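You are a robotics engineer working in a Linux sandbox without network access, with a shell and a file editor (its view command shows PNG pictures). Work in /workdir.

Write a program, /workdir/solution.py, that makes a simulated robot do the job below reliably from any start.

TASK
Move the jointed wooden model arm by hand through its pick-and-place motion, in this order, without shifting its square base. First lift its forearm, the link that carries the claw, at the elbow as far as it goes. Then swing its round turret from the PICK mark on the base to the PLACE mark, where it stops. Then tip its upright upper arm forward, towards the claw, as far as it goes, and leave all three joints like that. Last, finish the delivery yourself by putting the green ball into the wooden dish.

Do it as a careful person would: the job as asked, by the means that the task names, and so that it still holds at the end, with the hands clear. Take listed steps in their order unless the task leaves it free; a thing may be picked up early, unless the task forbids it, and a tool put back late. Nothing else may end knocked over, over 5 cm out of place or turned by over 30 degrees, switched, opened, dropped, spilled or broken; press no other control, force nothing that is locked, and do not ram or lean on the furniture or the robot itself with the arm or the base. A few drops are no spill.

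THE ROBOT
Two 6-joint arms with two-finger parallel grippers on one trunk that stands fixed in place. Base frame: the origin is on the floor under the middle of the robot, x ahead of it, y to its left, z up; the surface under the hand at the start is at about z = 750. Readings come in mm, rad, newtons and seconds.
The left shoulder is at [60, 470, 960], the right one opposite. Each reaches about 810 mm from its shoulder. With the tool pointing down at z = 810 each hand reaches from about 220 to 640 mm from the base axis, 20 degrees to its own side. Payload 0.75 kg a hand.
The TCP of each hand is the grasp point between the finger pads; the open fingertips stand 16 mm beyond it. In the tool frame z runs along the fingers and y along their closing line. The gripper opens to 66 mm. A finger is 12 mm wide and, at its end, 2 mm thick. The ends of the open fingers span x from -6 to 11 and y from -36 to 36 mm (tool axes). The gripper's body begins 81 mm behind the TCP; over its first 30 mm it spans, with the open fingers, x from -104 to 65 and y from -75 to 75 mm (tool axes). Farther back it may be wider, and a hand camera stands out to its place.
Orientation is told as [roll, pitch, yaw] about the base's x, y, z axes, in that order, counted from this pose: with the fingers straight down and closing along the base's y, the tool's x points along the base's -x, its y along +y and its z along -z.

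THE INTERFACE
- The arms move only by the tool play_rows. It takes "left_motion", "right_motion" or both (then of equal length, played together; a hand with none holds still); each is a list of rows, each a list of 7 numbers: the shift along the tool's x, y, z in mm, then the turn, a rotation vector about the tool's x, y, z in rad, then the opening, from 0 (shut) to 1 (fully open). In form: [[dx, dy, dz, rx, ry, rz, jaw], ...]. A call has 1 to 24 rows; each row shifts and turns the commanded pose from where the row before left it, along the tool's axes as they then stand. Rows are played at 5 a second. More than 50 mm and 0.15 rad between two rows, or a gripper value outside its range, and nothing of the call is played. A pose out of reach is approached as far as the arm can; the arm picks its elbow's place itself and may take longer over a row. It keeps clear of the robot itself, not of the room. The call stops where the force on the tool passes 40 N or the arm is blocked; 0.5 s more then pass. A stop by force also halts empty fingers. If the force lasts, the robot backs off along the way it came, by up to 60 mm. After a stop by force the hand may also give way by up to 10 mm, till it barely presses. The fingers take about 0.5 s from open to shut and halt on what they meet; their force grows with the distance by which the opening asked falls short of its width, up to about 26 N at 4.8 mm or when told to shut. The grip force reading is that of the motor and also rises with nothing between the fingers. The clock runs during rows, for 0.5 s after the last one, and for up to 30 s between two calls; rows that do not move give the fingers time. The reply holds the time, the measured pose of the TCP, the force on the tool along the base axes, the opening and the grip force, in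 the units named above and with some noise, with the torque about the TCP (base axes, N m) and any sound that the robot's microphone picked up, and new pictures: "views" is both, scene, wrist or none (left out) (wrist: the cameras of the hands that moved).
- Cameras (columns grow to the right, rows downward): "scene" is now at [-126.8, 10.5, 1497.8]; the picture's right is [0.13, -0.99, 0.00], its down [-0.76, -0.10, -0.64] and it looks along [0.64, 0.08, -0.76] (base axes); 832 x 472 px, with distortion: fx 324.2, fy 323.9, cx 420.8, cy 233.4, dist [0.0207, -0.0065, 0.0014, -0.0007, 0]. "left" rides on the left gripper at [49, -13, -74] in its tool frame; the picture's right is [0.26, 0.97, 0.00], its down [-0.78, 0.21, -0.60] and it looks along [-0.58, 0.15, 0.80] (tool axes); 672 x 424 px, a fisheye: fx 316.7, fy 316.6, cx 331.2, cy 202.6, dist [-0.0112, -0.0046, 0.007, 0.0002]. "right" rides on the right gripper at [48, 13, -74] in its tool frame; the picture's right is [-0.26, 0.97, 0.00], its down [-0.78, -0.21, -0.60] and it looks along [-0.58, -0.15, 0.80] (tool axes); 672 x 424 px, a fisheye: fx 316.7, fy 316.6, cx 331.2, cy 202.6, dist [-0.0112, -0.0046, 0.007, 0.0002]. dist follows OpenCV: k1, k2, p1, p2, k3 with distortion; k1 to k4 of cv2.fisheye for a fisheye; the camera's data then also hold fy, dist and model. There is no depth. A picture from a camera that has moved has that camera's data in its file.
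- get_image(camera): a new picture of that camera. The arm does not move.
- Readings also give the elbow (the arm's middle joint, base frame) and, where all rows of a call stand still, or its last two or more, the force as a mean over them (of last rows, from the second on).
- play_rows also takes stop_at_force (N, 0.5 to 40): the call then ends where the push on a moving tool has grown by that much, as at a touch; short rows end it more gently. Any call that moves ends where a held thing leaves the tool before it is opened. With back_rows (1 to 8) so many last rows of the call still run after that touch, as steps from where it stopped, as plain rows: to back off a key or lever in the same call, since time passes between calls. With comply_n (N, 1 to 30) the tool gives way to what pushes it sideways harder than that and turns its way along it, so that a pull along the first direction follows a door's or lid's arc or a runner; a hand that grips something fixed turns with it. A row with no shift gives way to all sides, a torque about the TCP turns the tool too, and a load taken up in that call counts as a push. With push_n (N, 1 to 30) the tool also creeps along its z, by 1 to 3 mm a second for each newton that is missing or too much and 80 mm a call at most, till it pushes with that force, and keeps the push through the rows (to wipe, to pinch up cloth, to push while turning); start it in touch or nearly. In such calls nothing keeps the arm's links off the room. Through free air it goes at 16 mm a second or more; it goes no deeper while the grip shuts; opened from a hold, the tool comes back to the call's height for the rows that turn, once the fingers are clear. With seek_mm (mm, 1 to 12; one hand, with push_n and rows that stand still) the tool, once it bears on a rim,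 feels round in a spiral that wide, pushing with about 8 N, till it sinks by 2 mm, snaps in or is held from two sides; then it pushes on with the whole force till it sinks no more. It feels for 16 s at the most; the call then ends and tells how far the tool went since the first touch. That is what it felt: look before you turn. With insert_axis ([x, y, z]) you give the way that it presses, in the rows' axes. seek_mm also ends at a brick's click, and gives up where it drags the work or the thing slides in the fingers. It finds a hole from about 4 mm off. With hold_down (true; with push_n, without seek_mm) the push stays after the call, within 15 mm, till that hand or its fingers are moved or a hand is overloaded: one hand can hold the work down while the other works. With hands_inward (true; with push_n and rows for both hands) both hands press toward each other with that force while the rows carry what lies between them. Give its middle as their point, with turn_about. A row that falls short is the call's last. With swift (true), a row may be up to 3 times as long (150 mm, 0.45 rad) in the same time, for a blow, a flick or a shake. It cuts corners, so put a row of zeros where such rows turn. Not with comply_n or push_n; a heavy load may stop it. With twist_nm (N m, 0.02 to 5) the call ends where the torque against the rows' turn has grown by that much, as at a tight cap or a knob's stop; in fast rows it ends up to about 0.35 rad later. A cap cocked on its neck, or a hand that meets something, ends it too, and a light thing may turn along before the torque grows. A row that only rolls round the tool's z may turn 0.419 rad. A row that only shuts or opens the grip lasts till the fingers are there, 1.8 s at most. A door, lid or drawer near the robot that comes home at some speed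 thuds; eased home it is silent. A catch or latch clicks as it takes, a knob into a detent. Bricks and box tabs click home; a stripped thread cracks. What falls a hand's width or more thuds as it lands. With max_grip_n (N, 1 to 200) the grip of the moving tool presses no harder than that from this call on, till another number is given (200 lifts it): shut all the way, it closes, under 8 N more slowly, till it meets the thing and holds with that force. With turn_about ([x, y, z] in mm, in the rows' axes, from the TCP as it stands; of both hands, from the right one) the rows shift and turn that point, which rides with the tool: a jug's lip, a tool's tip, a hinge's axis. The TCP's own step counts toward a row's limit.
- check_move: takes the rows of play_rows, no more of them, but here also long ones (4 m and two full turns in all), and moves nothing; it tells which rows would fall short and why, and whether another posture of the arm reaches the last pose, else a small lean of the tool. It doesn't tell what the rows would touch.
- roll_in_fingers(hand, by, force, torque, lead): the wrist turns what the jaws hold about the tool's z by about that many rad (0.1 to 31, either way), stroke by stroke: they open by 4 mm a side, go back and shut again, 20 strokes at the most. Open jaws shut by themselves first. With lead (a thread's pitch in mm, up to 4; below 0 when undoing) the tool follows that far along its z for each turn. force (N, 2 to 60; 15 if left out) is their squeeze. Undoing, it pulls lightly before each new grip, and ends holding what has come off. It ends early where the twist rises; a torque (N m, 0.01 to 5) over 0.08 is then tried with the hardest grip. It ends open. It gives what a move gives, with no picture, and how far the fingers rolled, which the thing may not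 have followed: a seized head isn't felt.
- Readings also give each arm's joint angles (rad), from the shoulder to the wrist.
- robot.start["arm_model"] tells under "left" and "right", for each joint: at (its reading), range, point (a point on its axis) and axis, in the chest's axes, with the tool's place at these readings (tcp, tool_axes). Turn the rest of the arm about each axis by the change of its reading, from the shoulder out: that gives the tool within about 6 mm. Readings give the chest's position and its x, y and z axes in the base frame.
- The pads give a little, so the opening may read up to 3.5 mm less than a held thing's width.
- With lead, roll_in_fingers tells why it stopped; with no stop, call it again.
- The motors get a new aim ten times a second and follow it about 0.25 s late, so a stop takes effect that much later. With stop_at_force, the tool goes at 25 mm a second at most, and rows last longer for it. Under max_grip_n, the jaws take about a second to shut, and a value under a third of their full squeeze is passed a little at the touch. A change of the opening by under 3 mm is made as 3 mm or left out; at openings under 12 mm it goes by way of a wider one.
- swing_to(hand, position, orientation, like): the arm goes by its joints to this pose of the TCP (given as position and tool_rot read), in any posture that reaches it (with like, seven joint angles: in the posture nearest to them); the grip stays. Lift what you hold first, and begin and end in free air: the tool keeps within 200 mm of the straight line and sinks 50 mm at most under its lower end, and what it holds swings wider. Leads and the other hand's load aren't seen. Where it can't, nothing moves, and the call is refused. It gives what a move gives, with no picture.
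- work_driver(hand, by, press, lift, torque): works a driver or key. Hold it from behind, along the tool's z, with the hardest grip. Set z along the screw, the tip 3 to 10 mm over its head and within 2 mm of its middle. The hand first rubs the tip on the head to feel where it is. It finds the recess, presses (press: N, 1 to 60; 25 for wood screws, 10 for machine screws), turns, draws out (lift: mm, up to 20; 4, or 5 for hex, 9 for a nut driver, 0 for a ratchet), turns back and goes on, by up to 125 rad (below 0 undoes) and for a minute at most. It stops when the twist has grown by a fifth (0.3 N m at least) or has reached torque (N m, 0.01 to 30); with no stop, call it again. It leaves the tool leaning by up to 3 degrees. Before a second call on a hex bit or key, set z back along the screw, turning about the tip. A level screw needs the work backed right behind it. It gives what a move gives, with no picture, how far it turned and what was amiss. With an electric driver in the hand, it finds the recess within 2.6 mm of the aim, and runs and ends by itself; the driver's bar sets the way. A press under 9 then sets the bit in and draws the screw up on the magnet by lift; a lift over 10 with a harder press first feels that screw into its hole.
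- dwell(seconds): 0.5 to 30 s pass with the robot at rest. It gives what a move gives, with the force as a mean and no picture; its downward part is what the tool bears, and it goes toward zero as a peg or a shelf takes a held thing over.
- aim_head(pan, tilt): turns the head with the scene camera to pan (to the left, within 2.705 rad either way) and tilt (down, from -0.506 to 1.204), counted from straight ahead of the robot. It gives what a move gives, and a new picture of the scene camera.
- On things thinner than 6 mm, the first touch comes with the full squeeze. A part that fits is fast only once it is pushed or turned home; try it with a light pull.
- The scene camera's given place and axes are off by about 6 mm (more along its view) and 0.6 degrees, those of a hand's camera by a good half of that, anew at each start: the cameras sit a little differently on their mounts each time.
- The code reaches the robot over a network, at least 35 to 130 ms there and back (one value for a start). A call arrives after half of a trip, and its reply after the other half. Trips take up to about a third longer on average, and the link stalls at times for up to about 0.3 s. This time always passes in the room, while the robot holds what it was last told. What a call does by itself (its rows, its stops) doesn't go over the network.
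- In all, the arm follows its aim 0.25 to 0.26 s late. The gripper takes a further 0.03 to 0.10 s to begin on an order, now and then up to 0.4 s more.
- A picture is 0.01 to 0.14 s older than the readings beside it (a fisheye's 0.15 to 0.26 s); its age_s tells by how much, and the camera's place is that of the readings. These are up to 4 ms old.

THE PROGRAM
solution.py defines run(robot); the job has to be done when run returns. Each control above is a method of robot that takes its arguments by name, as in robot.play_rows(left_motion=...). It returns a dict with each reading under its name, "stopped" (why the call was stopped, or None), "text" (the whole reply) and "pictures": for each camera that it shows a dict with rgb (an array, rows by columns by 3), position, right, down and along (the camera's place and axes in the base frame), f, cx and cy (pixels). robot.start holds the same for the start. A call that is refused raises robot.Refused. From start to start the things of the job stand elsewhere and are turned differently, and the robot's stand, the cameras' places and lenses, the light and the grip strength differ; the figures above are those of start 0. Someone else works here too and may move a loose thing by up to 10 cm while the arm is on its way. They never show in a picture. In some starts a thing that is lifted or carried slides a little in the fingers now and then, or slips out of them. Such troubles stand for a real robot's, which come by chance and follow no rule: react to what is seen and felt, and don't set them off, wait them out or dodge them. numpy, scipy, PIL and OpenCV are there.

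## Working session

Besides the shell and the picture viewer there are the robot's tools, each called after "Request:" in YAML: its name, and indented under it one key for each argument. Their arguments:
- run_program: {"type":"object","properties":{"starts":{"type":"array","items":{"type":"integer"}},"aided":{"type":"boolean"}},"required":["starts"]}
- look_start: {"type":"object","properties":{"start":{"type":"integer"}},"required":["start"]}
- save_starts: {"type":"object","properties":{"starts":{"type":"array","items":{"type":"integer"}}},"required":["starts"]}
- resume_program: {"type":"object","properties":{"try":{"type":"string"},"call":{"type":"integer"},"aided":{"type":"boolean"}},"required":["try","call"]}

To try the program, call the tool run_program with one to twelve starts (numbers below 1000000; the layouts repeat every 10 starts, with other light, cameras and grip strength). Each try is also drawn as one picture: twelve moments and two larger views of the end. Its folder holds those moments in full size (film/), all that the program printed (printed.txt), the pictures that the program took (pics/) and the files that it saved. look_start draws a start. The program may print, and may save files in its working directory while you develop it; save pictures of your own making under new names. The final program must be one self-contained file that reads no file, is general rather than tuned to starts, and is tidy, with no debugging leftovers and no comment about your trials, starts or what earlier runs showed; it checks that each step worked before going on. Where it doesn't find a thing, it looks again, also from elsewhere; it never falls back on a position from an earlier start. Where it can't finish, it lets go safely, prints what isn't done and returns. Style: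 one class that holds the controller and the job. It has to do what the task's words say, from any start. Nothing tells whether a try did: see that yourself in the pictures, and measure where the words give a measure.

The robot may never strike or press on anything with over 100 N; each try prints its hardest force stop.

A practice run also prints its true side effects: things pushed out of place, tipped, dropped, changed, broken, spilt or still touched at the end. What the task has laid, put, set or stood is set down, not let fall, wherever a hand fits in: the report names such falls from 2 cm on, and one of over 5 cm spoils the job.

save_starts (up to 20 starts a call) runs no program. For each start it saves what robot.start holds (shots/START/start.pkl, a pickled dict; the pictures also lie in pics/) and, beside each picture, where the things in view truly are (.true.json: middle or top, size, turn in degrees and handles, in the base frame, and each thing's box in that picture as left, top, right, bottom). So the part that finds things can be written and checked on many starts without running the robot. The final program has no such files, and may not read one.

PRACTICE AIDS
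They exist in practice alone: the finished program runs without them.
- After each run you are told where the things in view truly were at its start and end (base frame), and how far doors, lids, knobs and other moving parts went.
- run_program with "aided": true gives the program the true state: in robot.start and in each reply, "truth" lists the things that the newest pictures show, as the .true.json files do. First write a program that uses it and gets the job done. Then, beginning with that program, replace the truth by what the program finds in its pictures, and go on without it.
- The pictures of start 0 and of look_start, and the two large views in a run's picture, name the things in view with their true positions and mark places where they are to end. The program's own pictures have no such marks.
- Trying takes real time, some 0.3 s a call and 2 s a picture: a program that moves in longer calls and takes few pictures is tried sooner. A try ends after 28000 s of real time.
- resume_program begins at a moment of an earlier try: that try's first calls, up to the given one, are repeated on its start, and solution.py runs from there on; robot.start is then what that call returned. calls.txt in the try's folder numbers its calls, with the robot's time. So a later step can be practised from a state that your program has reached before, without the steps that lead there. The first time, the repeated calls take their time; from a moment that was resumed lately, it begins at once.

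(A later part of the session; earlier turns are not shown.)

Request:
run_program:
  starts: [20,21,22,24,26,27]

```text
start 20: the program ran to its end; ended at 204 s after 116 calls; force stops 0; side effects: none; picture: runs/020_start20/film.png
truly, at the start (base frame, mm): wooden forearm middle [593.0, 46.0, 946.0], turned to 21.9 degrees (shut 0.0, open 50.0); wooden turret middle [590.0, 163.0, 791.0], turned to 0.0 degrees (shut 0.0, open 90.0); wooden upper arm middle [590.0, 155.0, 884.0], turned to 25.0 degrees (shut 0.0, open 25.0); green ball middle [577.0, -131.0, 766.0], turned 47.0 degrees; wooden dish top [436.0, -261.0, 754.0], turned 152.0 degrees; upper wing nut middle [573.0, 150.0, 939.0], turned to -0.0 degrees (shut 0.0, open -180.0); blue claw tab middle [575.0, 3.0, 952.0], turned to -6.0 degrees (shut -6.0, open 16.0); lamp shade middle [576.0, -254.0, 1127.0], turned to -0.0 degrees (shut 0.0, open -35.0); lower wing nut middle [567.0, 160.0, 830.0], turned to 0.0 degrees (shut 0.0, open -180.0); wooden dish middle [436.0, -261.0, 765.0], turned 152.0 degrees; wooden arm middle [590.0, 160.0, 762.0], turned -90.0 degrees; green ball seat middle [550.0, -80.0, 752.0], turned -90.0 degrees
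truly, at the end (base frame, mm): wooden forearm middle [431.0, 157.0, 937.0], turned to 49.9 degrees (shut 0.0, open 50.0); wooden turret middle [593.0, 159.0, 791.0], turned to 90.0 degrees (shut 0.0, open 90.0); wooden upper arm middle [562.0, 159.0, 877.0], turned to -0.0 degrees (shut 0.0, open 25.0); green ball middle [434.0, -259.0, 770.0], turned 44.0 degrees; wooden dish top [436.0, -261.0, 754.0], turned 152.0 degrees; upper wing nut middle [535.0, 176.0, 925.0], turned to -0.0 degrees (shut 0.0, open -180.0); blue claw tab middle [388.0, 175.0, 945.0], turned to -6.0 degrees (shut -6.0, open 16.0); lower wing nut middle [590.0, 183.0, 830.0], turned to -0.0 degrees (shut 0.0, open -180.0); wooden arm middle [590.0, 160.0, 762.0], turned -90.0 degrees; kitchen scale tare button middle [599.0, 388.0, 769.0], slid to -0.0 (shut 0.0, open 2.0); pencil middle [710.0, 320.0, 754.0], turned -10.0 degrees; kitchen scale middle [680.0, 450.0, 759.0], turned -85.0 degrees; lamp shade middle [576.0, -254.0, 1127.0], turned to -0.0 degrees (shut 0.0, open -35.0); wooden dish middle [436.0, -261.0, 765.0], turned 152.0 degrees; yellow ball middle [650.0, -80.0, 770.0], turned -90.0 degrees; green ball seat middle [550.0, -80.0, 752.0], turned -90.0 degrees
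truly, parts that move: wooden forearm turns from 0 (shut) to 50 (open) degrees: 21.9 at the start, 20.9 to 50 on the way, 49.9 at the end; wooden turret turns from 0 (shut) to 90 (open) degrees: 0 at the start, 0 to 90 on the way, 90 at the end; wooden upper arm turns from 0 (shut) to 25 (open) degrees: 25 at the start, -0 to 25 on the way, -0 at the end; upper wing nut turns from 0 (shut) to -180 (open) degrees: -0 at the start, -0 to -0 on the way, -0 at the end; blue claw tab turns from -6 (shut) to 16 (open) degrees: -6 at the start, -6 to -6 on the way, -6 at the end; lamp shade turns from 0 (shut) to -35 (open) degrees: -0 at the start, -0 to -0 on the way, -0 at the end; lower wing nut turns from 0 (shut) to -180 (open) degrees: 0 at the start, 0 to 0 on the way, -0 at the end; kitchen scale tare button slides from 0 (shut) to 2 (open) mm: -0 at the start, -0 to -0 on the way, -0 at the end

start 21: the program ran to its end; ended at 209 s after 116 calls; force stops 0; side effects: none; picture: runs/020_start21/film.png
truly, at the start (base frame, mm): wooden forearm middle [593.0, -4.0, 946.0], turned to 21.9 degrees (shut 0.0, open 50.0); wooden turret middle [590.0, 113.0, 791.0], turned to 0.0 degrees (shut 0.0, open 90.0); wooden upper arm middle [590.0, 105.0, 884.0], turned to 25.0 degrees (shut 0.0, open 25.0); green ball middle [545.0, -239.0, 766.0], turned 172.0 degrees; wooden dish top [340.0, -179.0, 754.0], turned -176.0 degrees; blue claw tab middle [575.0, -48.0, 952.0], turned to -6.0 degrees (shut -6.0, open 16.0); wooden dish middle [340.0, -179.0, 765.0], turned -176.0 degrees; upper wing nut middle [573.0, 100.0, 939.0], turned to -0.0 degrees (shut 0.0, open -180.0); lamp shade middle [576.0, -304.0, 1127.0], turned to -0.0 degrees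 (shut 0.0, open -35.0); green ball seat middle [550.0, -130.0, 752.0], turned -90.0 degrees
truly, at the end (base frame, mm): wooden forearm middle [431.0, 105.0, 936.0], turned to 49.5 degrees (shut 0.0, open 50.0); wooden turret middle [593.0, 110.0, 791.0], turned to 89.2 degrees (shut 0.0, open 90.0); wooden upper arm middle [562.0, 109.0, 877.0], turned to -0.0 degrees (shut 0.0, open 25.0); green ball middle [336.0, -180.0, 770.0], turned -167.0 degrees; wooden dish top [340.0, -179.0, 754.0], turned -176.0 degrees; upper wing nut middle [535.0, 126.0, 925.0], turned to -0.0 degrees (shut 0.0, open -180.0); blue claw tab middle [388.0, 122.0, 944.0], turned to -6.0 degrees (shut -6.0, open 16.0); lower wing nut middle [590.0, 133.0, 830.0], turned to -0.0 degrees (shut 0.0, open -180.0); wooden arm middle [590.0, 110.0, 762.0], turned -90.0 degrees; kitchen scale tare button middle [599.0, 338.0, 769.0], slid to -0.0 (shut 0.0, open 2.0); pencil middle [710.0, 270.0, 754.0], turned -10.0 degrees; lamp shade middle [576.0, -304.0, 1127.0], turned to -0.0 degrees (shut 0.0, open -35.0); kitchen scale middle [680.0, 400.0, 759.0], turned -85.0 degrees; wooden dish middle [340.0, -179.0, 765.0], turned -176.0 degrees; yellow ball middle [650.0, -130.0, 770.0], turned -90.0 degrees; green ball seat middle [550.0, -130.0, 752.0], turned -90.0 degrees
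truly, parts that move: wooden forearm turns from 0 (shut) to 50 (open) degrees: 21.9 at the start, 21.7 to 50 on the way, 49.5 at the end; wooden turret turns from 0 (shut) to 90 (open) degrees: 0 at the start, 0 to 89.8 on the way, 89.2 at the end; wooden upper arm turns from 0 (shut) to 25 (open) degrees: 25 at the start, -0 to 25 on the way, -0 at the end; blue claw tab turns from -6 (shut) to 16 (open) degrees: -6 at the start, -6 to -6 on the way, -6 at the end; upper wing nut turns from 0 (shut) to -180 (open) degrees: -0 at the start, -0 to -0 on the way, -0 at the end; lamp shade turns from 0 (shut) to -35 (open) degrees: -0 at the start, -0 to -0 on the way, -0 at the end; kitchen scale tare button slides from 0 (shut) to 2 (open) mm: -0 at the start, -0 to -0 on the way, -0 at the end; lamp arm turns from 0 (shut) to 30 (open) degrees: -0 at the start, -0 to -0 on the way, -0 at the end

start 22: the program ran to its end; ended at 235 s after 132 calls; force stops 0; side effects: none; picture: runs/020_start22/film.png
truly, at the start (base frame, mm): wooden forearm middle [593.0, 96.0, 946.0], turned to 21.9 degrees (shut 0.0, open 50.0); wooden turret middle [590.0, 213.0, 791.0], turned to 0.0 degrees (shut 0.0, open 90.0); wooden upper arm middle [590.0, 205.0, 884.0], turned to 25.0 degrees (shut 0.0, open 25.0); green ball middle [568.0, -74.0, 766.0], turned 162.0 degrees; wooden dish top [485.0, -181.0, 754.0], turned 50.0 degrees; upper wing nut middle [573.0, 200.0, 939.0], turned to -0.0 degrees (shut 0.0, open -180.0); lower wing nut middle [567.0, 210.0, 830.0], turned to 0.0 degrees (shut 0.0, open -180.0); blue claw tab middle [575.0, 53.0, 952.0], turned to -6.0 degrees (shut -6.0, open 16.0); lamp shade middle [576.0, -204.0, 1127.0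], turned to -0.0 degrees (shut 0.0, open -35.0); wooden arm middle [590.0, 210.0, 762.0], turned -90.0 degrees; wooden dish middle [485.0, -181.0, 765.0], turned 50.0 degrees; kitchen scale tare button middle [599.0, 438.0, 769.0], slid to -0.0 (shut 0.0, open 2.0); green ball seat middle [550.0, -30.0, 752.0], turned -90.0 degrees
truly, at the end (base frame, mm): wooden forearm middle [431.0, 206.0, 936.0], turned to 49.2 degrees (shut 0.0, open 50.0); wooden turret middle [593.0, 210.0, 791.0], turned to 89.5 degrees (shut 0.0, open 90.0); wooden upper arm middle [562.0, 210.0, 877.0], turned to 0.0 degrees (shut 0.0, open 25.0); green ball middle [483.0, -181.0, 770.0], turned 159.0 degrees; wooden dish top [485.0, -181.0, 754.0], turned 50.0 degrees; upper wing nut middle [535.0, 226.0, 925.0], turned to -0.0 degrees (shut 0.0, open -180.0); blue claw tab middle [388.0, 223.0, 943.0], turned to -6.0 degrees (shut -6.0, open 16.0); lower wing nut middle [590.0, 233.0, 830.0], turned to -0.0 degrees (shut 0.0, open -180.0); wooden arm middle [590.0, 210.0, 762.0], turned -90.0 degrees; kitchen scale tare button middle [599.0, 438.0, 769.0], slid to -0.0 (shut 0.0, open 2.0); pencil middle [710.0, 370.0, 754.0], turned -10.0 degrees; kitchen scale middle [680.0, 500.0, 759.0], turned -85.0 degrees; lamp shade middle [576.0, -204.0, 1127.0], turned to -0.0 degrees (shut 0.0, open -35.0); wooden dish middle [485.0, -181.0, 765.0], turned 50.0 degrees; yellow ball middle [650.0, -30.0, 770.0], turned -90.0 degrees; green ball seat middle [550.0, -30.0, 752.0], turned -90.0 degrees
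truly, parts that move: wooden forearm turns from 0 (shut) to 50 (open) degrees: 21.9 at the start, 21 to 50 on the way, 49.2 at the end; wooden turret turns from 0 (shut) to 90 (open) degrees: 0 at the start, 0 to 89.5 on the way, 89.5 at the end; wooden upper arm turns from 0 (shut) to 25 (open) degrees: 25 at the start, -0 to 25 on the way, 0 at the end; upper wing nut turns from 0 (shut) to -180 (open) degrees: -0 at the start, -0 to -0 on the way, -0 at the end; lower wing nut turns from 0 (shut) to -180 (open) degrees: 0 at the start, 0 to 0 on the way, -0 at the end; blue claw tab turns from -6 (shut) to 16 (open) degrees: -6 at the start, -6 to -6 on the way, -6 at the end; lamp shade turns from 0 (shut) to -35 (open) degrees: -0 at the start, -0 to -0 on the way, -0 at the end; kitchen scale tare button slides from 0 (shut) to 2 (open) mm: -0 at the start, -0 to -0 on the way, -0 at the end

start 24: the program ran to its end; ended at 203 s after 115 calls; force stops 0; side effects: none; picture: runs/020_start24/film.png
truly, at the start (base frame, mm): wooden forearm middle [543.0, 46.0, 946.0], turned to 21.9 degrees (shut 0.0, open 50.0); wooden turret middle [540.0, 163.0, 791.0], turned to 0.0 degrees (shut 0.0, open 90.0); wooden upper arm middle [540.0, 155.0, 884.0], turned to 25.0 degrees (shut 0.0, open 25.0); green ball middle [536.0, -43.0, 766.0], turned 37.0 degrees; wooden dish top [415.0, -101.0, 754.0], turned 56.0 degrees; upper wing nut middle [523.0, 150.0, 939.0], turned to -0.0 degrees (shut 0.0, open -180.0); blue claw tab middle [525.0, 2.0, 952.0], turned to -6.0 degrees (shut -6.0, open 16.0); lamp shade middle [526.0, -254.0, 1127.0], turned to -0.0 degrees (shut 0.0, open -35.0); lower wing nut middle [517.0, 160.0, 830.0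], turned to 0.0 degrees (shut 0.0, open -180.0); wooden dish middle [415.0, -101.0, 765.0], turned 56.0 degrees; wooden arm middle [540.0, 160.0, 762.0], turned -90.0 degrees; green ball seat middle [500.0, -80.0, 752.0], turned -90.0 degrees; lamp arm middle [693.0, -159.0, 1189.0], turned to -0.0 degrees (shut 0.0, open 30.0); kitchen scale tare button middle [549.0, 388.0, 769.0], slid to -0.0 (shut 0.0, open 2.0); yellow ball middle [600.0, -80.0, 770.0], turned -90.0 degrees
truly, at the end (base frame, mm): wooden forearm middle [380.0, 160.0, 937.0], turned to 50.0 degrees (shut 0.0, open 50.0); wooden turret middle [541.0, 160.0, 791.0], turned to 90.0 degrees (shut 0.0, open 90.0); wooden upper arm middle [511.0, 160.0, 877.0], turned to 0.0 degrees (shut 0.0, open 25.0); green ball middle [413.0, -101.0, 770.0], turned 42.0 degrees; wooden dish top [415.0, -101.0, 754.0], turned 56.0 degrees; upper wing nut middle [483.0, 178.0, 925.0], turned to 0.0 degrees (shut 0.0, open -180.0); blue claw tab middle [337.0, 178.0, 945.0], turned to -6.0 degrees (shut -6.0, open 16.0); lower wing nut middle [538.0, 183.0, 830.0], turned to 0.0 degrees (shut 0.0, open -180.0); wooden arm middle [538.0, 160.0, 762.0], turned -91.0 degrees; kitchen scale tare button middle [549.0, 388.0, 769.0], slid to -0.0 (shut 0.0, open 2.0); lamp shade middle [526.0, -254.0, 1127.0], turned to -0.0 degrees (shut 0.0, open -35.0); pencil middle [660.0, 320.0, 754.0], turned -10.0 degrees; kitchen scale middle [630.0, 450.0, 759.0], turned -85.0 degrees; wooden dish middle [415.0, -101.0, 765.0], turned 56.0 degrees; yellow ball middle [600.0, -80.0, 770.0], turned -90.0 degrees; green ball seat middle [500.0, -80.0, 752.0], turned -90.0 degrees
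truly, parts that move: wooden forearm turns from 0 (shut) to 50 (open) degrees: 21.9 at the start, 21.9 to 50 on the way, 50 at the end; wooden turret turns from 0 (shut) to 90 (open) degrees: 0 at the start, 0 to 90 on the way, 90 at the end; wooden upper arm turns from 0 (shut) to 25 (open) degrees: 25 at the start, 0 to 25 on the way, 0 at the end; upper wing nut turns from 0 (shut) to -180 (open) degrees: -0 at the start, -0 to -0 on the way, 0 at the end; blue claw tab turns from -6 (shut) to 16 (open) degrees: -6 at the start, -6 to -6 on the way, -6 at the end; lamp shade turns from 0 (shut) to -35 (open) degrees: -0 at the start, -0 to -0 on the way, -0 at the end; lower wing nut turns from 0 (shut) to -180 (open) degrees: 0 at the start, 0 to 0 on the way, 0 at the end; lamp arm turns from 0 (shut) to 30 (open) degrees: -0 at the start, -0 to -0 on the way, -0 at the end

start 26: the program ran to its end; ended at 215 s after 120 calls; force stops 0; side effects: none; picture: runs/020_start26/film.png
truly, at the start (base frame, mm): wooden forearm middle [493.0, 96.0, 946.0], turned to 21.9 degrees (shut 0.0, open 50.0); wooden turret middle [490.0, 213.0, 791.0], turned to 0.0 degrees (shut 0.0, open 90.0); wooden upper arm middle [490.0, 205.0, 884.0], turned to 25.0 degrees (shut 0.0, open 25.0); green ball middle [453.0, 35.0, 766.0], turned 103.0 degrees; wooden dish top [332.0, -77.0, 754.0], turned -70.0 degrees; lamp shade middle [476.0, -204.0, 1127.0], turned to -0.0 degrees (shut 0.0, open -35.0); blue claw tab middle [475.0, 53.0, 952.0], turned to -6.0 degrees (shut -6.0, open 16.0); upper wing nut middle [473.0, 200.0, 939.0], turned to -0.0 degrees (shut 0.0, open -180.0); wooden dish middle [332.0, -77.0, 765.0], turned -70.0 degrees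; lower wing nut middle [467.0, 210.0, 830.0], turned to 0.0 degrees (shut 0.0, open -180.0); green ball seat middle [450.0, -30.0, 752.0], turned -90.0 degrees; lamp arm middle [643.0, -109.0, 1189.0], turned to -0.0 degrees (shut 0.0, open 30.0); yellow ball middle [550.0, -30.0, 770.0], turned -90.0 degrees; wooden arm middle [490.0, 210.0, 762.0], turned -90.0 degrees; kitchen scale tare button middle [499.0, 438.0, 769.0], slid to -0.0 (shut 0.0, open 2.0)
truly, at the end (base frame, mm): wooden forearm middle [331.0, 206.0, 937.0], turned to 50.0 degrees (shut 0.0, open 50.0); wooden turret middle [493.0, 209.0, 791.0], turned to 89.7 degrees (shut 0.0, open 90.0); wooden upper arm middle [462.0, 209.0, 877.0], turned to 0.0 degrees (shut 0.0, open 25.0); green ball middle [331.0, -75.0, 770.0], turned 107.0 degrees; wooden dish top [332.0, -77.0, 754.0], turned -70.0 degrees; upper wing nut middle [435.0, 226.0, 925.0], turned to 0.0 degrees (shut 0.0, open -180.0); blue claw tab middle [288.0, 223.0, 945.0], turned to -6.0 degrees (shut -6.0, open 16.0); lower wing nut middle [489.0, 233.0, 830.0], turned to 0.0 degrees (shut 0.0, open -180.0); lamp shade middle [476.0, -204.0, 1127.0], turned to -0.0 degrees (shut 0.0, open -35.0); wooden arm middle [490.0, 210.0, 762.0], turned -90.0 degrees; kitchen scale tare button middle [499.0, 438.0, 769.0], slid to -0.0 (shut 0.0, open 2.0); pencil middle [610.0, 370.0, 754.0], turned -10.0 degrees; kitchen scale middle [580.0, 500.0, 759.0], turned -85.0 degrees; wooden dish middle [332.0, -77.0, 765.0], turned -70.0 degrees; yellow ball middle [550.0, -30.0, 770.0], turned -90.0 degrees; green ball seat middle [450.0, -30.0, 752.0], turned -90.0 degrees
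truly, parts that move: wooden forearm turns from 0 (shut) to 50 (open) degrees: 21.9 at the start, 21.4 to 50 on the way, 50 at the end; wooden turret turns from 0 (shut) to 90 (open) degrees: 0 at the start, 0 to 90 on the way, 89.7 at the end; wooden upper arm turns from 0 (shut) to 25 (open) degrees: 25 at the start, -0 to 25 on the way, 0 at the end; lamp shade turns from 0 (shut) to -35 (open) degrees: -0 at the start, -0 to -0 on the way, -0 at the end; blue claw tab turns from -6 (shut) to 16 (open) degrees: -6 at the start, -6 to -6 on the way, -6 at the end; upper wing nut turns from 0 (shut) to -180 (open) degrees: -0 at the start, -0 to -0 on the way, 0 at the end; lower wing nut turns from 0 (shut) to -180 (open) degrees: 0 at the start, 0 to 0 on the way, 0 at the end; lamp arm turns from 0 (shut) to 30 (open) degrees: -0 at the start, -0 to -0 on the way, -0 at the end

start 27: the program ran to its end; ended at 210 s after 116 calls; force stops 0; side effects: none; picture: runs/020_start27/film.png
truly, at the start (base frame, mm): wooden forearm middle [543.0, -4.0, 946.0], turned to 21.9 degrees (shut 0.0, open 50.0); wooden turret middle [540.0, 113.0, 791.0], turned to 0.0 degrees (shut 0.0, open 90.0); wooden upper arm middle [540.0, 105.0, 884.0], turned to 25.0 degrees (shut 0.0, open 25.0); green ball middle [486.0, -44.0, 766.0], turned -72.0 degrees; wooden dish top [309.0, -212.0, 754.0], turned -51.0 degrees; upper wing nut middle [523.0, 100.0, 939.0], turned to -0.0 degrees (shut 0.0, open -180.0); blue claw tab middle [525.0, -48.0, 952.0], turned to -6.0 degrees (shut -6.0, open 16.0); lower wing nut middle [517.0, 110.0, 830.0], turned to 0.0 degrees (shut 0.0, open -180.0); lamp shade middle [526.0, -304.0, 1127.0], turned to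 -0.0 degrees (shut 0.0, open -35.0); wooden dish middle [309.0, -212.0, 765.0], turned -51.0 degrees; wooden arm middle [540.0, 110.0, 762.0], turned -90.0 degrees; green ball seat middle [500.0, -130.0, 752.0], turned -90.0 degrees; kitchen scale tare button middle [549.0, 338.0, 769.0], slid to -0.0 (shut 0.0, open 2.0); lamp arm middle [693.0, -209.0, 1189.0], turned to -0.0 degrees (shut 0.0, open 30.0)
truly, at the end (base frame, mm): wooden forearm middle [380.0, 107.0, 937.0], turned to 49.8 degrees (shut 0.0, open 50.0); wooden turret middle [541.0, 109.0, 791.0], turned to 89.5 degrees (shut 0.0, open 90.0); wooden upper arm middle [511.0, 109.0, 877.0], turned to 0.0 degrees (shut 0.0, open 25.0); green ball middle [305.0, -216.0, 770.0], turned -71.0 degrees; wooden dish top [309.0, -212.0, 754.0], turned -51.0 degrees; upper wing nut middle [484.0, 127.0, 925.0], turned to 0.0 degrees (shut 0.0, open -180.0); blue claw tab middle [337.0, 125.0, 945.0], turned to -6.0 degrees (shut -6.0, open 16.0); lower wing nut middle [539.0, 133.0, 830.0], turned to -0.0 degrees (shut 0.0, open -180.0); wooden arm middle [538.0, 109.0, 762.0], turned -91.0 degrees; kitchen scale tare button middle [549.0, 338.0, 769.0], slid to -0.0 (shut 0.0, open 2.0); lamp shade middle [526.0, -304.0, 1127.0], turned to -0.0 degrees (shut 0.0, open -35.0); pencil middle [660.0, 270.0, 754.0], turned -10.0 degrees; wooden dish middle [309.0, -212.0, 765.0], turned -51.0 degrees; kitchen scale middle [630.0, 400.0, 759.0], turned -85.0 degrees; yellow ball middle [600.0, -130.0, 770.0], turned -90.0 degrees; green ball seat middle [500.0, -130.0, 752.0], turned -90.0 degrees
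truly, parts that move: wooden forearm turns from 0 (shut) to 50 (open) degrees: 21.9 at the start, 21.5 to 50 on the way, 49.8 at the end; wooden turret turns from 0 (shut) to 90 (open) degrees: 0 at the start, 0 to 90 on the way, 89.5 at the end; wooden upper arm turns from 0 (shut) to 25 (open) degrees: 25 at the start, -0 to 25 on the way, 0 at the end; upper wing nut turns from 0 (shut) to -180 (open) degrees: -0 at the start, -0 to -0 on the way, 0 at the end; blue claw tab turns from -6 (shut) to 16 (open) degrees: -6 at the start, -6 to -6 on the way, -6 at the end; lower wing nut turns from 0 (shut) to -180 (open) degrees: 0 at the start, 0 to 0 on the way, -0 at the end; lamp shade turns from 0 (shut) to -35 (open) degrees: -0 at the start, -0 to -0 on the way, -0 at the end; kitchen scale tare button slides from 0 (shut) to 2 (open) mm: -0 at the start, -0 to -0 on the way, -0 at the end
```

```bash
cd /workdir; wc -l src/*.py; cat src/g_job.py
```

```text
   71 src/a_geometry.py
   89 src/b_kinematics.py
   93 src/c_pictures.py
  131 src/d_model.py
   72 src/e_calibration.py
   63 src/f_round.py
  416 src/g_job.py
    4 src/z_run.py
  939 total

# ------------------------------------------------------------------------------------ the job

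JOINT_STEPS = {LIFT: "lift the forearm", SWING: "swing the turret to PLACE", LEAN: "tip the upper arm forward"}
BALL_STEP = "put the green ball into the dish"
# How each joint is led: the grip in N, then its strokes. A stroke has the degrees beyond their stops
# to which the joints are aimed, the degrees a row, the wrist's lifting roll and the N of downward press.
# The turret turns lightly, so a light grip that lets the forearm settle between the pads will do.
GRIPS = {LIFT: 200, SWING: 2, LEAN: 200}
STROKES = {LIFT: [({LIFT: 1.2}, 1.5, 3.8, 0.5)],
           SWING: [({SWING: 1.8}, 2.0, 0.0, 0.0)],
           LEAN: [({LEAN: 0.8}, 1.0, 0.0, 2.0), ({LIFT: 1.0}, 0.5, 3.3, 1.0)]}
STOP_TOLERANCE = 1.5
FOREARM_GRIP = np.array([88.0, 6.0, 0.0])    # where the forearm is pinched, in its own frame
SIDEWAYS_POSTURE = np.array([1.0, 0.5, 1.8, 1.2, -1.0, 2.2])
PARKING = {"left": (300, 420, 1100), "right": (230, -330, 1080)}
CARRY_HEIGHT = 42.0                          # just clears the rim of the dish


class Delivery:
    """The controller of both arms and the job. A step that cannot be done raises RuntimeError."""

    def __init__(self, robot):
        self.robot, self.readings = robot, dict(robot.start)
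        self.left, self.right = (describe_arm(robot.start, name) for name in ("left", "right"))
        for arm in (self.left, self.right):
            arm.command = self.read_pose(arm)
        self.model, self.views, self.stages = build_model(), [], []
        self.ball = self.dish = None

    # ---- reading and moving

    def call(self, control, **arguments):
        try:
            reply = getattr(self.robot, control)(**arguments)
        except self.robot.Refused as refusal:
            raise RuntimeError(f"{control} was refused: {refusal}") from refusal
        self.readings.update(reply)
        return reply

    def read_pose(self, arm):
        turn = Rotation.from_euler("xyz", self.readings[f"{arm.name}_tool_rot"]).as_matrix()
        return pose(self.readings[f"{arm.name}_position"], turn @ FINGERS_DOWN)

    def joints(self, arm):
        """The joint angles that go with the tool's pose as read."""
        angles = np.array(self.readings[f"{arm.name}_joint angles"])[MOVING]
        solved = solve(arm, self.read_pose(arm), angles)
        return angles if solved is None else solved

    def tool(self, arm):
        """Where the tool truly is, as far as the arm's errors are known."""
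        return forward(arm, self.joints(arm) + arm.offsets)

    def gap(self, arm):
        return self.readings[f"{arm.name}_finger_gap"]

    def play(self, arm, commands, **options):
        """Command these poses, one a row."""
        rows = []
        for command in commands:
            change = difference(command, arm.command)
            count = int(max(np.linalg.norm(change[:3]) / 48, np.linalg.norm(change[3:]) / 8.4)) + 1
            for _ in range(count):
                axes = arm.command[:3, :3]
                rows.append([*change[:3] @ axes / count, *np.radians(change[3:]) @ axes / count, arm.jaw])
                arm.command = displaced(arm.command, change / count)
        for first in range(0, len(rows), 24):
            options[f"{arm.name}_motion"] = np.array(rows[first:first + 24]).tolist()
            reply = self.call("play_rows", **options)
            if reply["stopped"] or "out of reach" in reply["text"]:
                self.rest(arm)
                raise RuntimeError(f"the {arm.name} hand was stopped: {reply['stopped'] or 'out of reach'}")

    def rest(self, arm):
        """Command the arm to where it stands. After a stop this is the only way to know the command."""
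        joints = self.joints(arm)
        self.swing(arm, joints + leads(arm, joints).mean(0))

    def swing(self, arm, joints):
        arm.command = forward(arm, joints)
        with warnings.catch_warnings():
            warnings.simplefilter("ignore")   # roll and yaw are one and the same for a level tool
            orientation = Rotation.from_matrix(arm.command[:3, :3] @ FINGERS_DOWN).as_euler("xyz")
        self.call("swing_to", hand=arm.name, position=arm.command[:3, 3].tolist(),
                  orientation=orientation.tolist(), like=np.insert(joints, 2, 0).tolist())

    def set_gap(self, arm, gap, force=200):
        arm.jaw = gap / OPENING
        self.play(arm, [arm.command] * 2, max_grip_n=force)

    def follow(self, arm, path, learn=0.0, press=0.0):
        """Go along true joint angles. The command leads each joint by its friction, which may be learnt."""
        last = self.joints(arm)
        edges, commanded = leads(arm, last, press), solve(arm, arm.command, last)
        share = 0.5 if commanded is None else np.clip((commanded - last - edges[0]) / (edges[1] - edges[0]), 0, 1)
        commands = []
        for joints in np.array(path) - arm.offsets:
            moving = np.array([joints < last - 1e-3, joints > last + 1e-3])
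            share, edges = np.where(moving.any(0), moving[1], share), leads(arm, joints, press)
            commands.append(forward(arm, joints + edges[0] + share * (edges[1] - edges[0])))
            last = np.where(moving.any(0), joints, last)
        self.play(arm, commands)
        arm.lead = np.clip(arm.lead + learn * moving * (last - self.joints(arm)), -LEAD_RANGE, LEAD_RANGE)

    def move(self, arm, goal, pace=20.0, learn=0.5):
        """Go straight to a true pose through free air, at `pace` mm a row."""
        path = plan_line(arm, self.joints(arm) + arm.offsets, goal, pace)
        if path is None:
            raise RuntimeError(f"the {arm.name} hand cannot reach {goal[:3, 3].round()}")
        self.follow(arm, path, learn if len(path) > 2 else 0.0)

    def distance(self, arm, goal):
        return np.linalg.norm(self.tool(arm)[:3, 3] - goal[:3, 3])

    def park(self, arm):
        """Draw a hand in and to its side, fingers down."""
        inward = self.tool(arm)
        inward[0, 3] = min(inward[0, 3], PARKING[arm.name][0])
        self.move(arm, inward, pace=30)
        self.move(arm, pose(PARKING[arm.name], FINGERS_DOWN), pace=30)
        self.rest(arm)

    # ---- looking

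    def picture(self, camera):
        return read_picture(self.call("get_image", camera=camera)["pictures"][camera])

    def hand_picture(self, arm):
        """A picture from a hand camera. The first that shows the open fingers well tells how the camera sits."""
        self.call("dwell", seconds=0.7)   # the picture is older than the readings
        picture = self.picture(arm.name)
        picture.joints, picture.on_tool = self.joints(arm), inverse(self.read_pose(arm)) @ picture.camera
        if not arm.mount_guess.any() and self.gap(arm) > OPENING - 1:
            fit = fit_fingers(arm, picture)
            if fit.share > 0.6:
                arm.mount_guess[:3], arm.mount[:3], arm.mount_spread[:3] = fit.x, fit.x, (2.0, 0.7, 0.7)
        picture.camera = camera_pose(arm, picture, arm.offsets, arm.mount)
        picture.hidden = hidden_pixels(arm, picture, self.gap(arm))
        return picture

    def search(self, find, name):
        """Find a thing with the head camera, turning the head if it is not seen."""
        for aim in [None, (0.0, 0.95), (0.4, 0.85), (-0.4, 0.85), (0.0, 0.75)]:
            if aim:
                self.call("aim_head", pan=aim[0], tilt=aim[1])
                self.call("dwell", seconds=0.5)
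            found = find(self.picture("scene"))
            if found is not None:
                return found
        raise RuntimeError(f"the {name} is not to be seen")

    # ---- the wooden model

    @property
    def state(self):
        return self.stages[-1].state

    def begin_stage(self, change, spread):
        state = change + (self.state if self.stages else 0)
        self.stages.append(SimpleNamespace(state=state, change=change, spread=np.array(spread, float)))

    def viewpoint(self, swing, back, height, ahead, pitch=0, roll=0):
        """A tool pose that faces the side of the model's arm as it stands at this swing."""
        side = base_pose(self.state) @ pose((0, 0, 0), (0, 0, -swing)) @ pose((ahead, 0, height), (-pitch, 0, 0))
        return side @ tool_pose((0, -back, 0), (0, 1, 0), UP) @ pose(turn=(0, 0, roll))

    def observe(self, viewpoint, guesses=(), wide=False):
        """Look at the model from a viewpoint and refine all that is known. Tells whether it was seen."""
        self.move(self.left, viewpoint)
        picture = self.hand_picture(self.left)
        base, angles, camera = base_pose(self.state), self.state[4:], picture.camera

        def best_of(starts, spread):
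            return max((fit_model(picture, self.model, *start[:2], spread, start[2]) for start in starts),
                       key=lambda fit: fit.count)

        fit = best_of([(base, a, reach) for a in (angles, *guesses) for reach in (8, 18, 30)],
                      (8, 8, 8, 2, 2, 2, 4, 4, 4))
        if wide or fit.share < 0.6:
            turns = [camera @ pose(turn=(a, b, 0)) @ inverse(camera) for a in (-5, 0, 5) for b in (-5, 0, 5)]
            fit = best_of([(fit.base, fit.angles, 8)] + [(turn @ base, a, 18) for turn in turns
                                                         for a in (angles, *guesses)], (15, 15, 15, 3, 3, 3, 4, 4, 4))
        fit = best_of([(fit.base, fit.angles, 5)], (15, 15, 15, 4, 4, 4, 10, 10, 10))   # forget the guess
        if fit.share < 0.55 or fit.count < 50:
            return False
        self.views.append(describe_view(picture, fit, len(self.stages) - 1))
        adjust(self.left, self.views, self.stages)
        return True

    def survey_model(self):
        """Find the model, then learn the left arm's errors by looking at it from along the hand's way."""
        self.begin_stage(self.search(lambda picture: find_model(picture, self.model), "wooden model"),
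                         (15, 15, 3, 2, 3, 3, 4))
        joints = solve(self.left, self.viewpoint(0, 130, 230, 20, pitch=15), SIDEWAYS_POSTURE)
        if joints is None:
            raise RuntimeError("the wooden model is out of reach")
        self.swing(self.left, joints)
        tour = [(0, 130, 190, 20, 15), (0, 80, 200, 40), (0, 80, 200, 60, 0, 90), (45, 90, 200, 30, 0, 60),
                (90, 90, 200, 20), (90, 130, 220, 0, 10), (45, 110, 200, 0, 10)]
        for place in tour:
            self.observe(self.viewpoint(*place), wide=len(self.views) < 2)
        if len(self.views) < 4:
            raise RuntimeError("the hand camera does not make out the wooden model")

    def grip_pose(self, angles, back=0.0, up=0.0, roll=0.0):
        """The tool pose that pinches the forearm, drawn back, raised or rolled the way it lifts."""
        hand = tool_pose(FOREARM_GRIP - (0, back, 0), (0, 1, 0), np.array([-1.0, 0, 0])) @ pose(turn=(0, 0, -roll))
        return pose((0, 0, up)) @ base_pose(self.state) @ link_poses(angles)[3] @ hand

    def pinch_forearm(self, force):
        """Take the forearm by its edges. Coming from above leaves the arm soft in the vertical."""
        angles = self.state[4:]
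        goal = self.grip_pose(angles, up=-0.3)
        self.move(self.left, self.grip_pose(angles, back=110, up=6))
        for _ in range(3):
            self.move(self.left, self.grip_pose(angles, back=35, up=4), pace=15)
            self.move(self.left, goal, pace=8, learn=0.8)
            if self.distance(self.left, goal) < 2.2:
                break
        self.set_gap(self.left, 30)
        self.set_gap(self.left, 0, force)
        return 10 < self.gap(self.left) < 22

    def lead_joint(self, joint):
        """Lead the pinched forearm along one joint's arc to its stop."""
        arm, angles = self.left, self.state[4:]
        hold = inverse(self.grip_pose(angles)) @ self.tool(arm)
        hold[1, 3] = 0   # the pinch has drawn the forearm to the middle between the fingers
        for overruns, pace, roll, press in STROKES[joint]:
            end = np.array([STOP_ANGLES[j] + overruns[j] if j in overruns else a for j, a in enumerate(angles)])
            path = [self.joints(arm) + arm.offsets]
            for between in np.linspace(angles, end, int(np.abs(end - angles).max() / pace) + 2):
                path.append(solve(arm, self.grip_pose(between, roll=roll) @ hold, path[-1]))
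                if path[-1] is None:
                    raise RuntimeError("the left hand cannot follow the joint")
            self.follow(arm, path[1:], press=press)
            angles = end

    def release_forearm(self):
        """Take the load off the hand, open it and draw it back."""
        joints = self.joints(self.left)
        self.play(self.left, [forward(self.left, joints + leads(self.left, joints).mean(0))])
        self.set_gap(self.left, OPENING)
        self.move(self.left, self.tool(self.left) @ pose((0, 0, -110)), pace=15)

    def check_model(self, joint, expected):
        """Measure the model anew after the hand has worked on a joint."""
        before = self.state[4:]
        spread = np.where(np.arange(3) == joint, 15, 4)
        self.begin_stage(np.r_[np.zeros(4), expected - before], (1.5, 1.5, 0.3, 0.7, *spread))
        guesses = np.linspace(before, expected, int(np.abs(expected - before).max() / 7) + 2)[:-1]
        seen = 0
        for place in [(120, 215, 30), (130, 200, 30, 35), (100, 200, 50, 15, 30), (140, 230, 0, 20, -20)]:
            seen += self.observe(self.viewpoint(expected[SWING], *place), guesses)
            if seen == 2:
                return
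        raise RuntimeError("the hand camera does not make out the wooden model")

    def joints_to_do(self):
        """The joints, in the task's order, that have not been seen at their stops."""
        return [joint for joint in JOINT_STEPS
                if not self.stages or self.state[4 + joint] < STOP_ANGLES[joint] - STOP_TOLERANCE]

    def work_model(self):
        """Bring the first joint that is not at its stop there, till none is left."""
        self.survey_model()
        for _ in range(9):
            if not self.joints_to_do():
                return
            joint, expected = self.joints_to_do()[0], self.state[4:].copy()
            if self.pinch_forearm(GRIPS[joint]):
                self.lead_joint(joint)
                expected[joint] = STOP_ANGLES[joint]
            self.release_forearm()
            self.check_model(joint, expected)
        if self.joints_to_do():
            raise RuntimeError("a joint does not stay at its stop")

    # ---- the ball

    def ball_pose(self, place, avoid=None):
        """The most upright tool pose within reach that holds the ball at a place and keeps clear of things."""
        shoulder, options = self.right.points[1], []
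        for turn in (0, -20, 20, -40, 40, -60, 60):
            outwards = apply(pose(turn=(0, 0, turn)), unit((place - shoulder) * (1, 1, 0)))
            for slant in range(22, 60, 3):
                fingers = np.sin(np.radians(slant)) * outwards - np.cos(np.radians(slant)) * UP
                hand = tool_pose(place, fingers, -outwards) @ pose(-BALL_GRIP)
                points = apply(hand, np.r_[GRIPPER, GRIPPER - (0, 0, 35), GRIPPER - (0, 0, 70)])
                lacking = max(0, 8 - clearance(points, self.model, self.state, avoid))
                too_far = max(0, np.linalg.norm(apply(hand, (0, 0, -200)) - shoulder) - 572)
                options.append((slant + abs(turn) / 2 + 4 * lacking + 20 * too_far, hand))
        return min(options, key=lambda option: option[0])[1]

    def stand_by(self, place):
        """Bring the right hand low and close in, facing a place, so that it reaches out under things."""
        shoulder = self.right.points[1] * (1, 1, 0)
        self.move(self.right, self.ball_pose(shoulder + 270 * unit(place * (1, 1, 0) - shoulder) + 870 * UP))

    def close_in(self, thing, place, pose_for, within, pace):
        """Go to a pose that goes with a thing's place, and look, till the thing is seen at that place."""
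        for _ in range(5):
            self.move(self.right, pose_for(place), pace)
            found = find_round(self.hand_picture(self.right), thing)
            if found is not None and np.linalg.norm(found - place) < within:
                return found
            place = self.look_again(thing, place, pace) if found is None else found
        raise RuntimeError(f"the hand camera does not make out the {thing.name}")

    def look_again(self, thing, place, pace):
        """Find a thing that is not where it was: with the head camera, and from farther back."""
        found = find_round(self.picture("scene"), thing)
        if found is None:
            self.move(self.right, pose(90 * unit((self.right.points[1] - place) * (1, 1, 0))) @ self.tool(self.right), pace)
            found = find_round(self.hand_picture(self.right), thing)
        return self.search(lambda picture: find_round(picture, thing), thing.name) if found is None else found

    def holds_ball(self):
        return self.right.jaw == 0 and abs(self.gap(self.right) - 2 * BALL.radius + 2) < 7

    def pick_ball(self):
        arm = self.right

        def drawn_back(by):
            return lambda place: self.ball_pose(place, avoid=self.dish) @ pose((0, 0, -by))

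        for _ in range(3):
            self.ball = self.close_in(BALL, self.ball, drawn_back(70), within=25, pace=20)
            self.set_gap(arm, 54)
            for back, within in ((28, 12), (0, 5)):
                self.move(arm, drawn_back(back)(self.ball), pace=8)
                found = find_round(self.hand_picture(arm), BALL)
                if found is None or np.linalg.norm(found - self.ball) > within:
                    break
                self.ball = found
            else:
                if self.distance(arm, drawn_back(0)(self.ball)) < 5:
                    self.set_gap(arm, 0)
                    if self.holds_ball():
                        return
            self.withdraw()
        raise RuntimeError("the fingers do not get hold of the ball")

    def carry_to(self, place):
        """The tool pose that holds the ball over a place, as high above the table as it is carried."""
        return self.ball_pose(np.r_[place[:2], self.ball[2] + CARRY_HEIGHT])

    def place_ball(self):
        self.move(self.right, pose((0, 0, CARRY_HEIGHT)) @ self.tool(self.right), pace=7)
        self.dish = self.close_in(DISH, self.dish, self.carry_to, within=12, pace=9)
        if not self.holds_ball():
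            raise RuntimeError("the ball has slipped out of the fingers")
        self.move(self.right, self.ball_pose(self.dish + UP), pace=6)
        self.withdraw()

    def withdraw(self):
        """Open the right hand a little, draw it back along its fingers and open it fully."""
        self.set_gap(self.right, max(46, self.gap(self.right)))
        self.move(self.right, self.tool(self.right) @ pose((0, 0, -70)), pace=10)
        self.set_gap(self.right, OPENING)

    def put_back(self):
        """If the right hand is shut, set down what it holds where it was taken from, and open it."""
        if self.holds_ball():
            self.move(self.right, self.carry_to(self.ball), pace=9)
            self.move(self.right, self.ball_pose(self.ball + UP, avoid=self.dish), pace=6)
            self.withdraw()
        elif self.right.jaw < 1:
            self.set_gap(self.right, OPENING)

    def ball_in_dish(self):
        return np.linalg.norm((self.ball - self.dish)[:2]) < DISH.radius - BALL.radius

    def deliver_ball(self):
        """Put the ball into the dish, and begin anew where it is not seen there afterwards."""
        trouble = None
        for attempt in range(6):
            self.ball, self.dish = (self.search(lambda picture: find_round(picture, thing), thing.name)
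                                    for thing in (BALL, DISH))
            if self.ball_in_dish():
                return
            if attempt == 5:
                raise RuntimeError(trouble or "the ball does not stay in the dish")
            self.stand_by(self.ball)
            try:
                self.pick_ball()
                self.place_ball()
            except RuntimeError as error:
                trouble = error
                self.put_back()
            self.move(self.right, pose((0, 0, max(0, 850 - self.tool(self.right)[2, 3]))) @ self.tool(self.right))
            self.stand_by(self.tool(self.right)[:3, 3])
            self.park(self.right)

    # ---- the whole job

    def run(self):
        try:
            for arm in (self.left, self.right):
                self.park(arm)
                self.hand_picture(arm)
            self.work_model()
            self.deliver_ball()
            print("Done: the three joints stand at their stops and the ball lies in the dish.")
        except RuntimeError as error:
            self.let_go()
            print(f"Not done: {', '.join([JOINT_STEPS[j] for j in self.joints_to_do()] + [BALL_STEP])} ({error}).")

    def let_go(self):
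        try:
            if self.left.jaw < 1:
                self.release_forearm()
            self.put_back()
        except RuntimeError as error:
            print(f"A hand could not be freed: {error}.")
```

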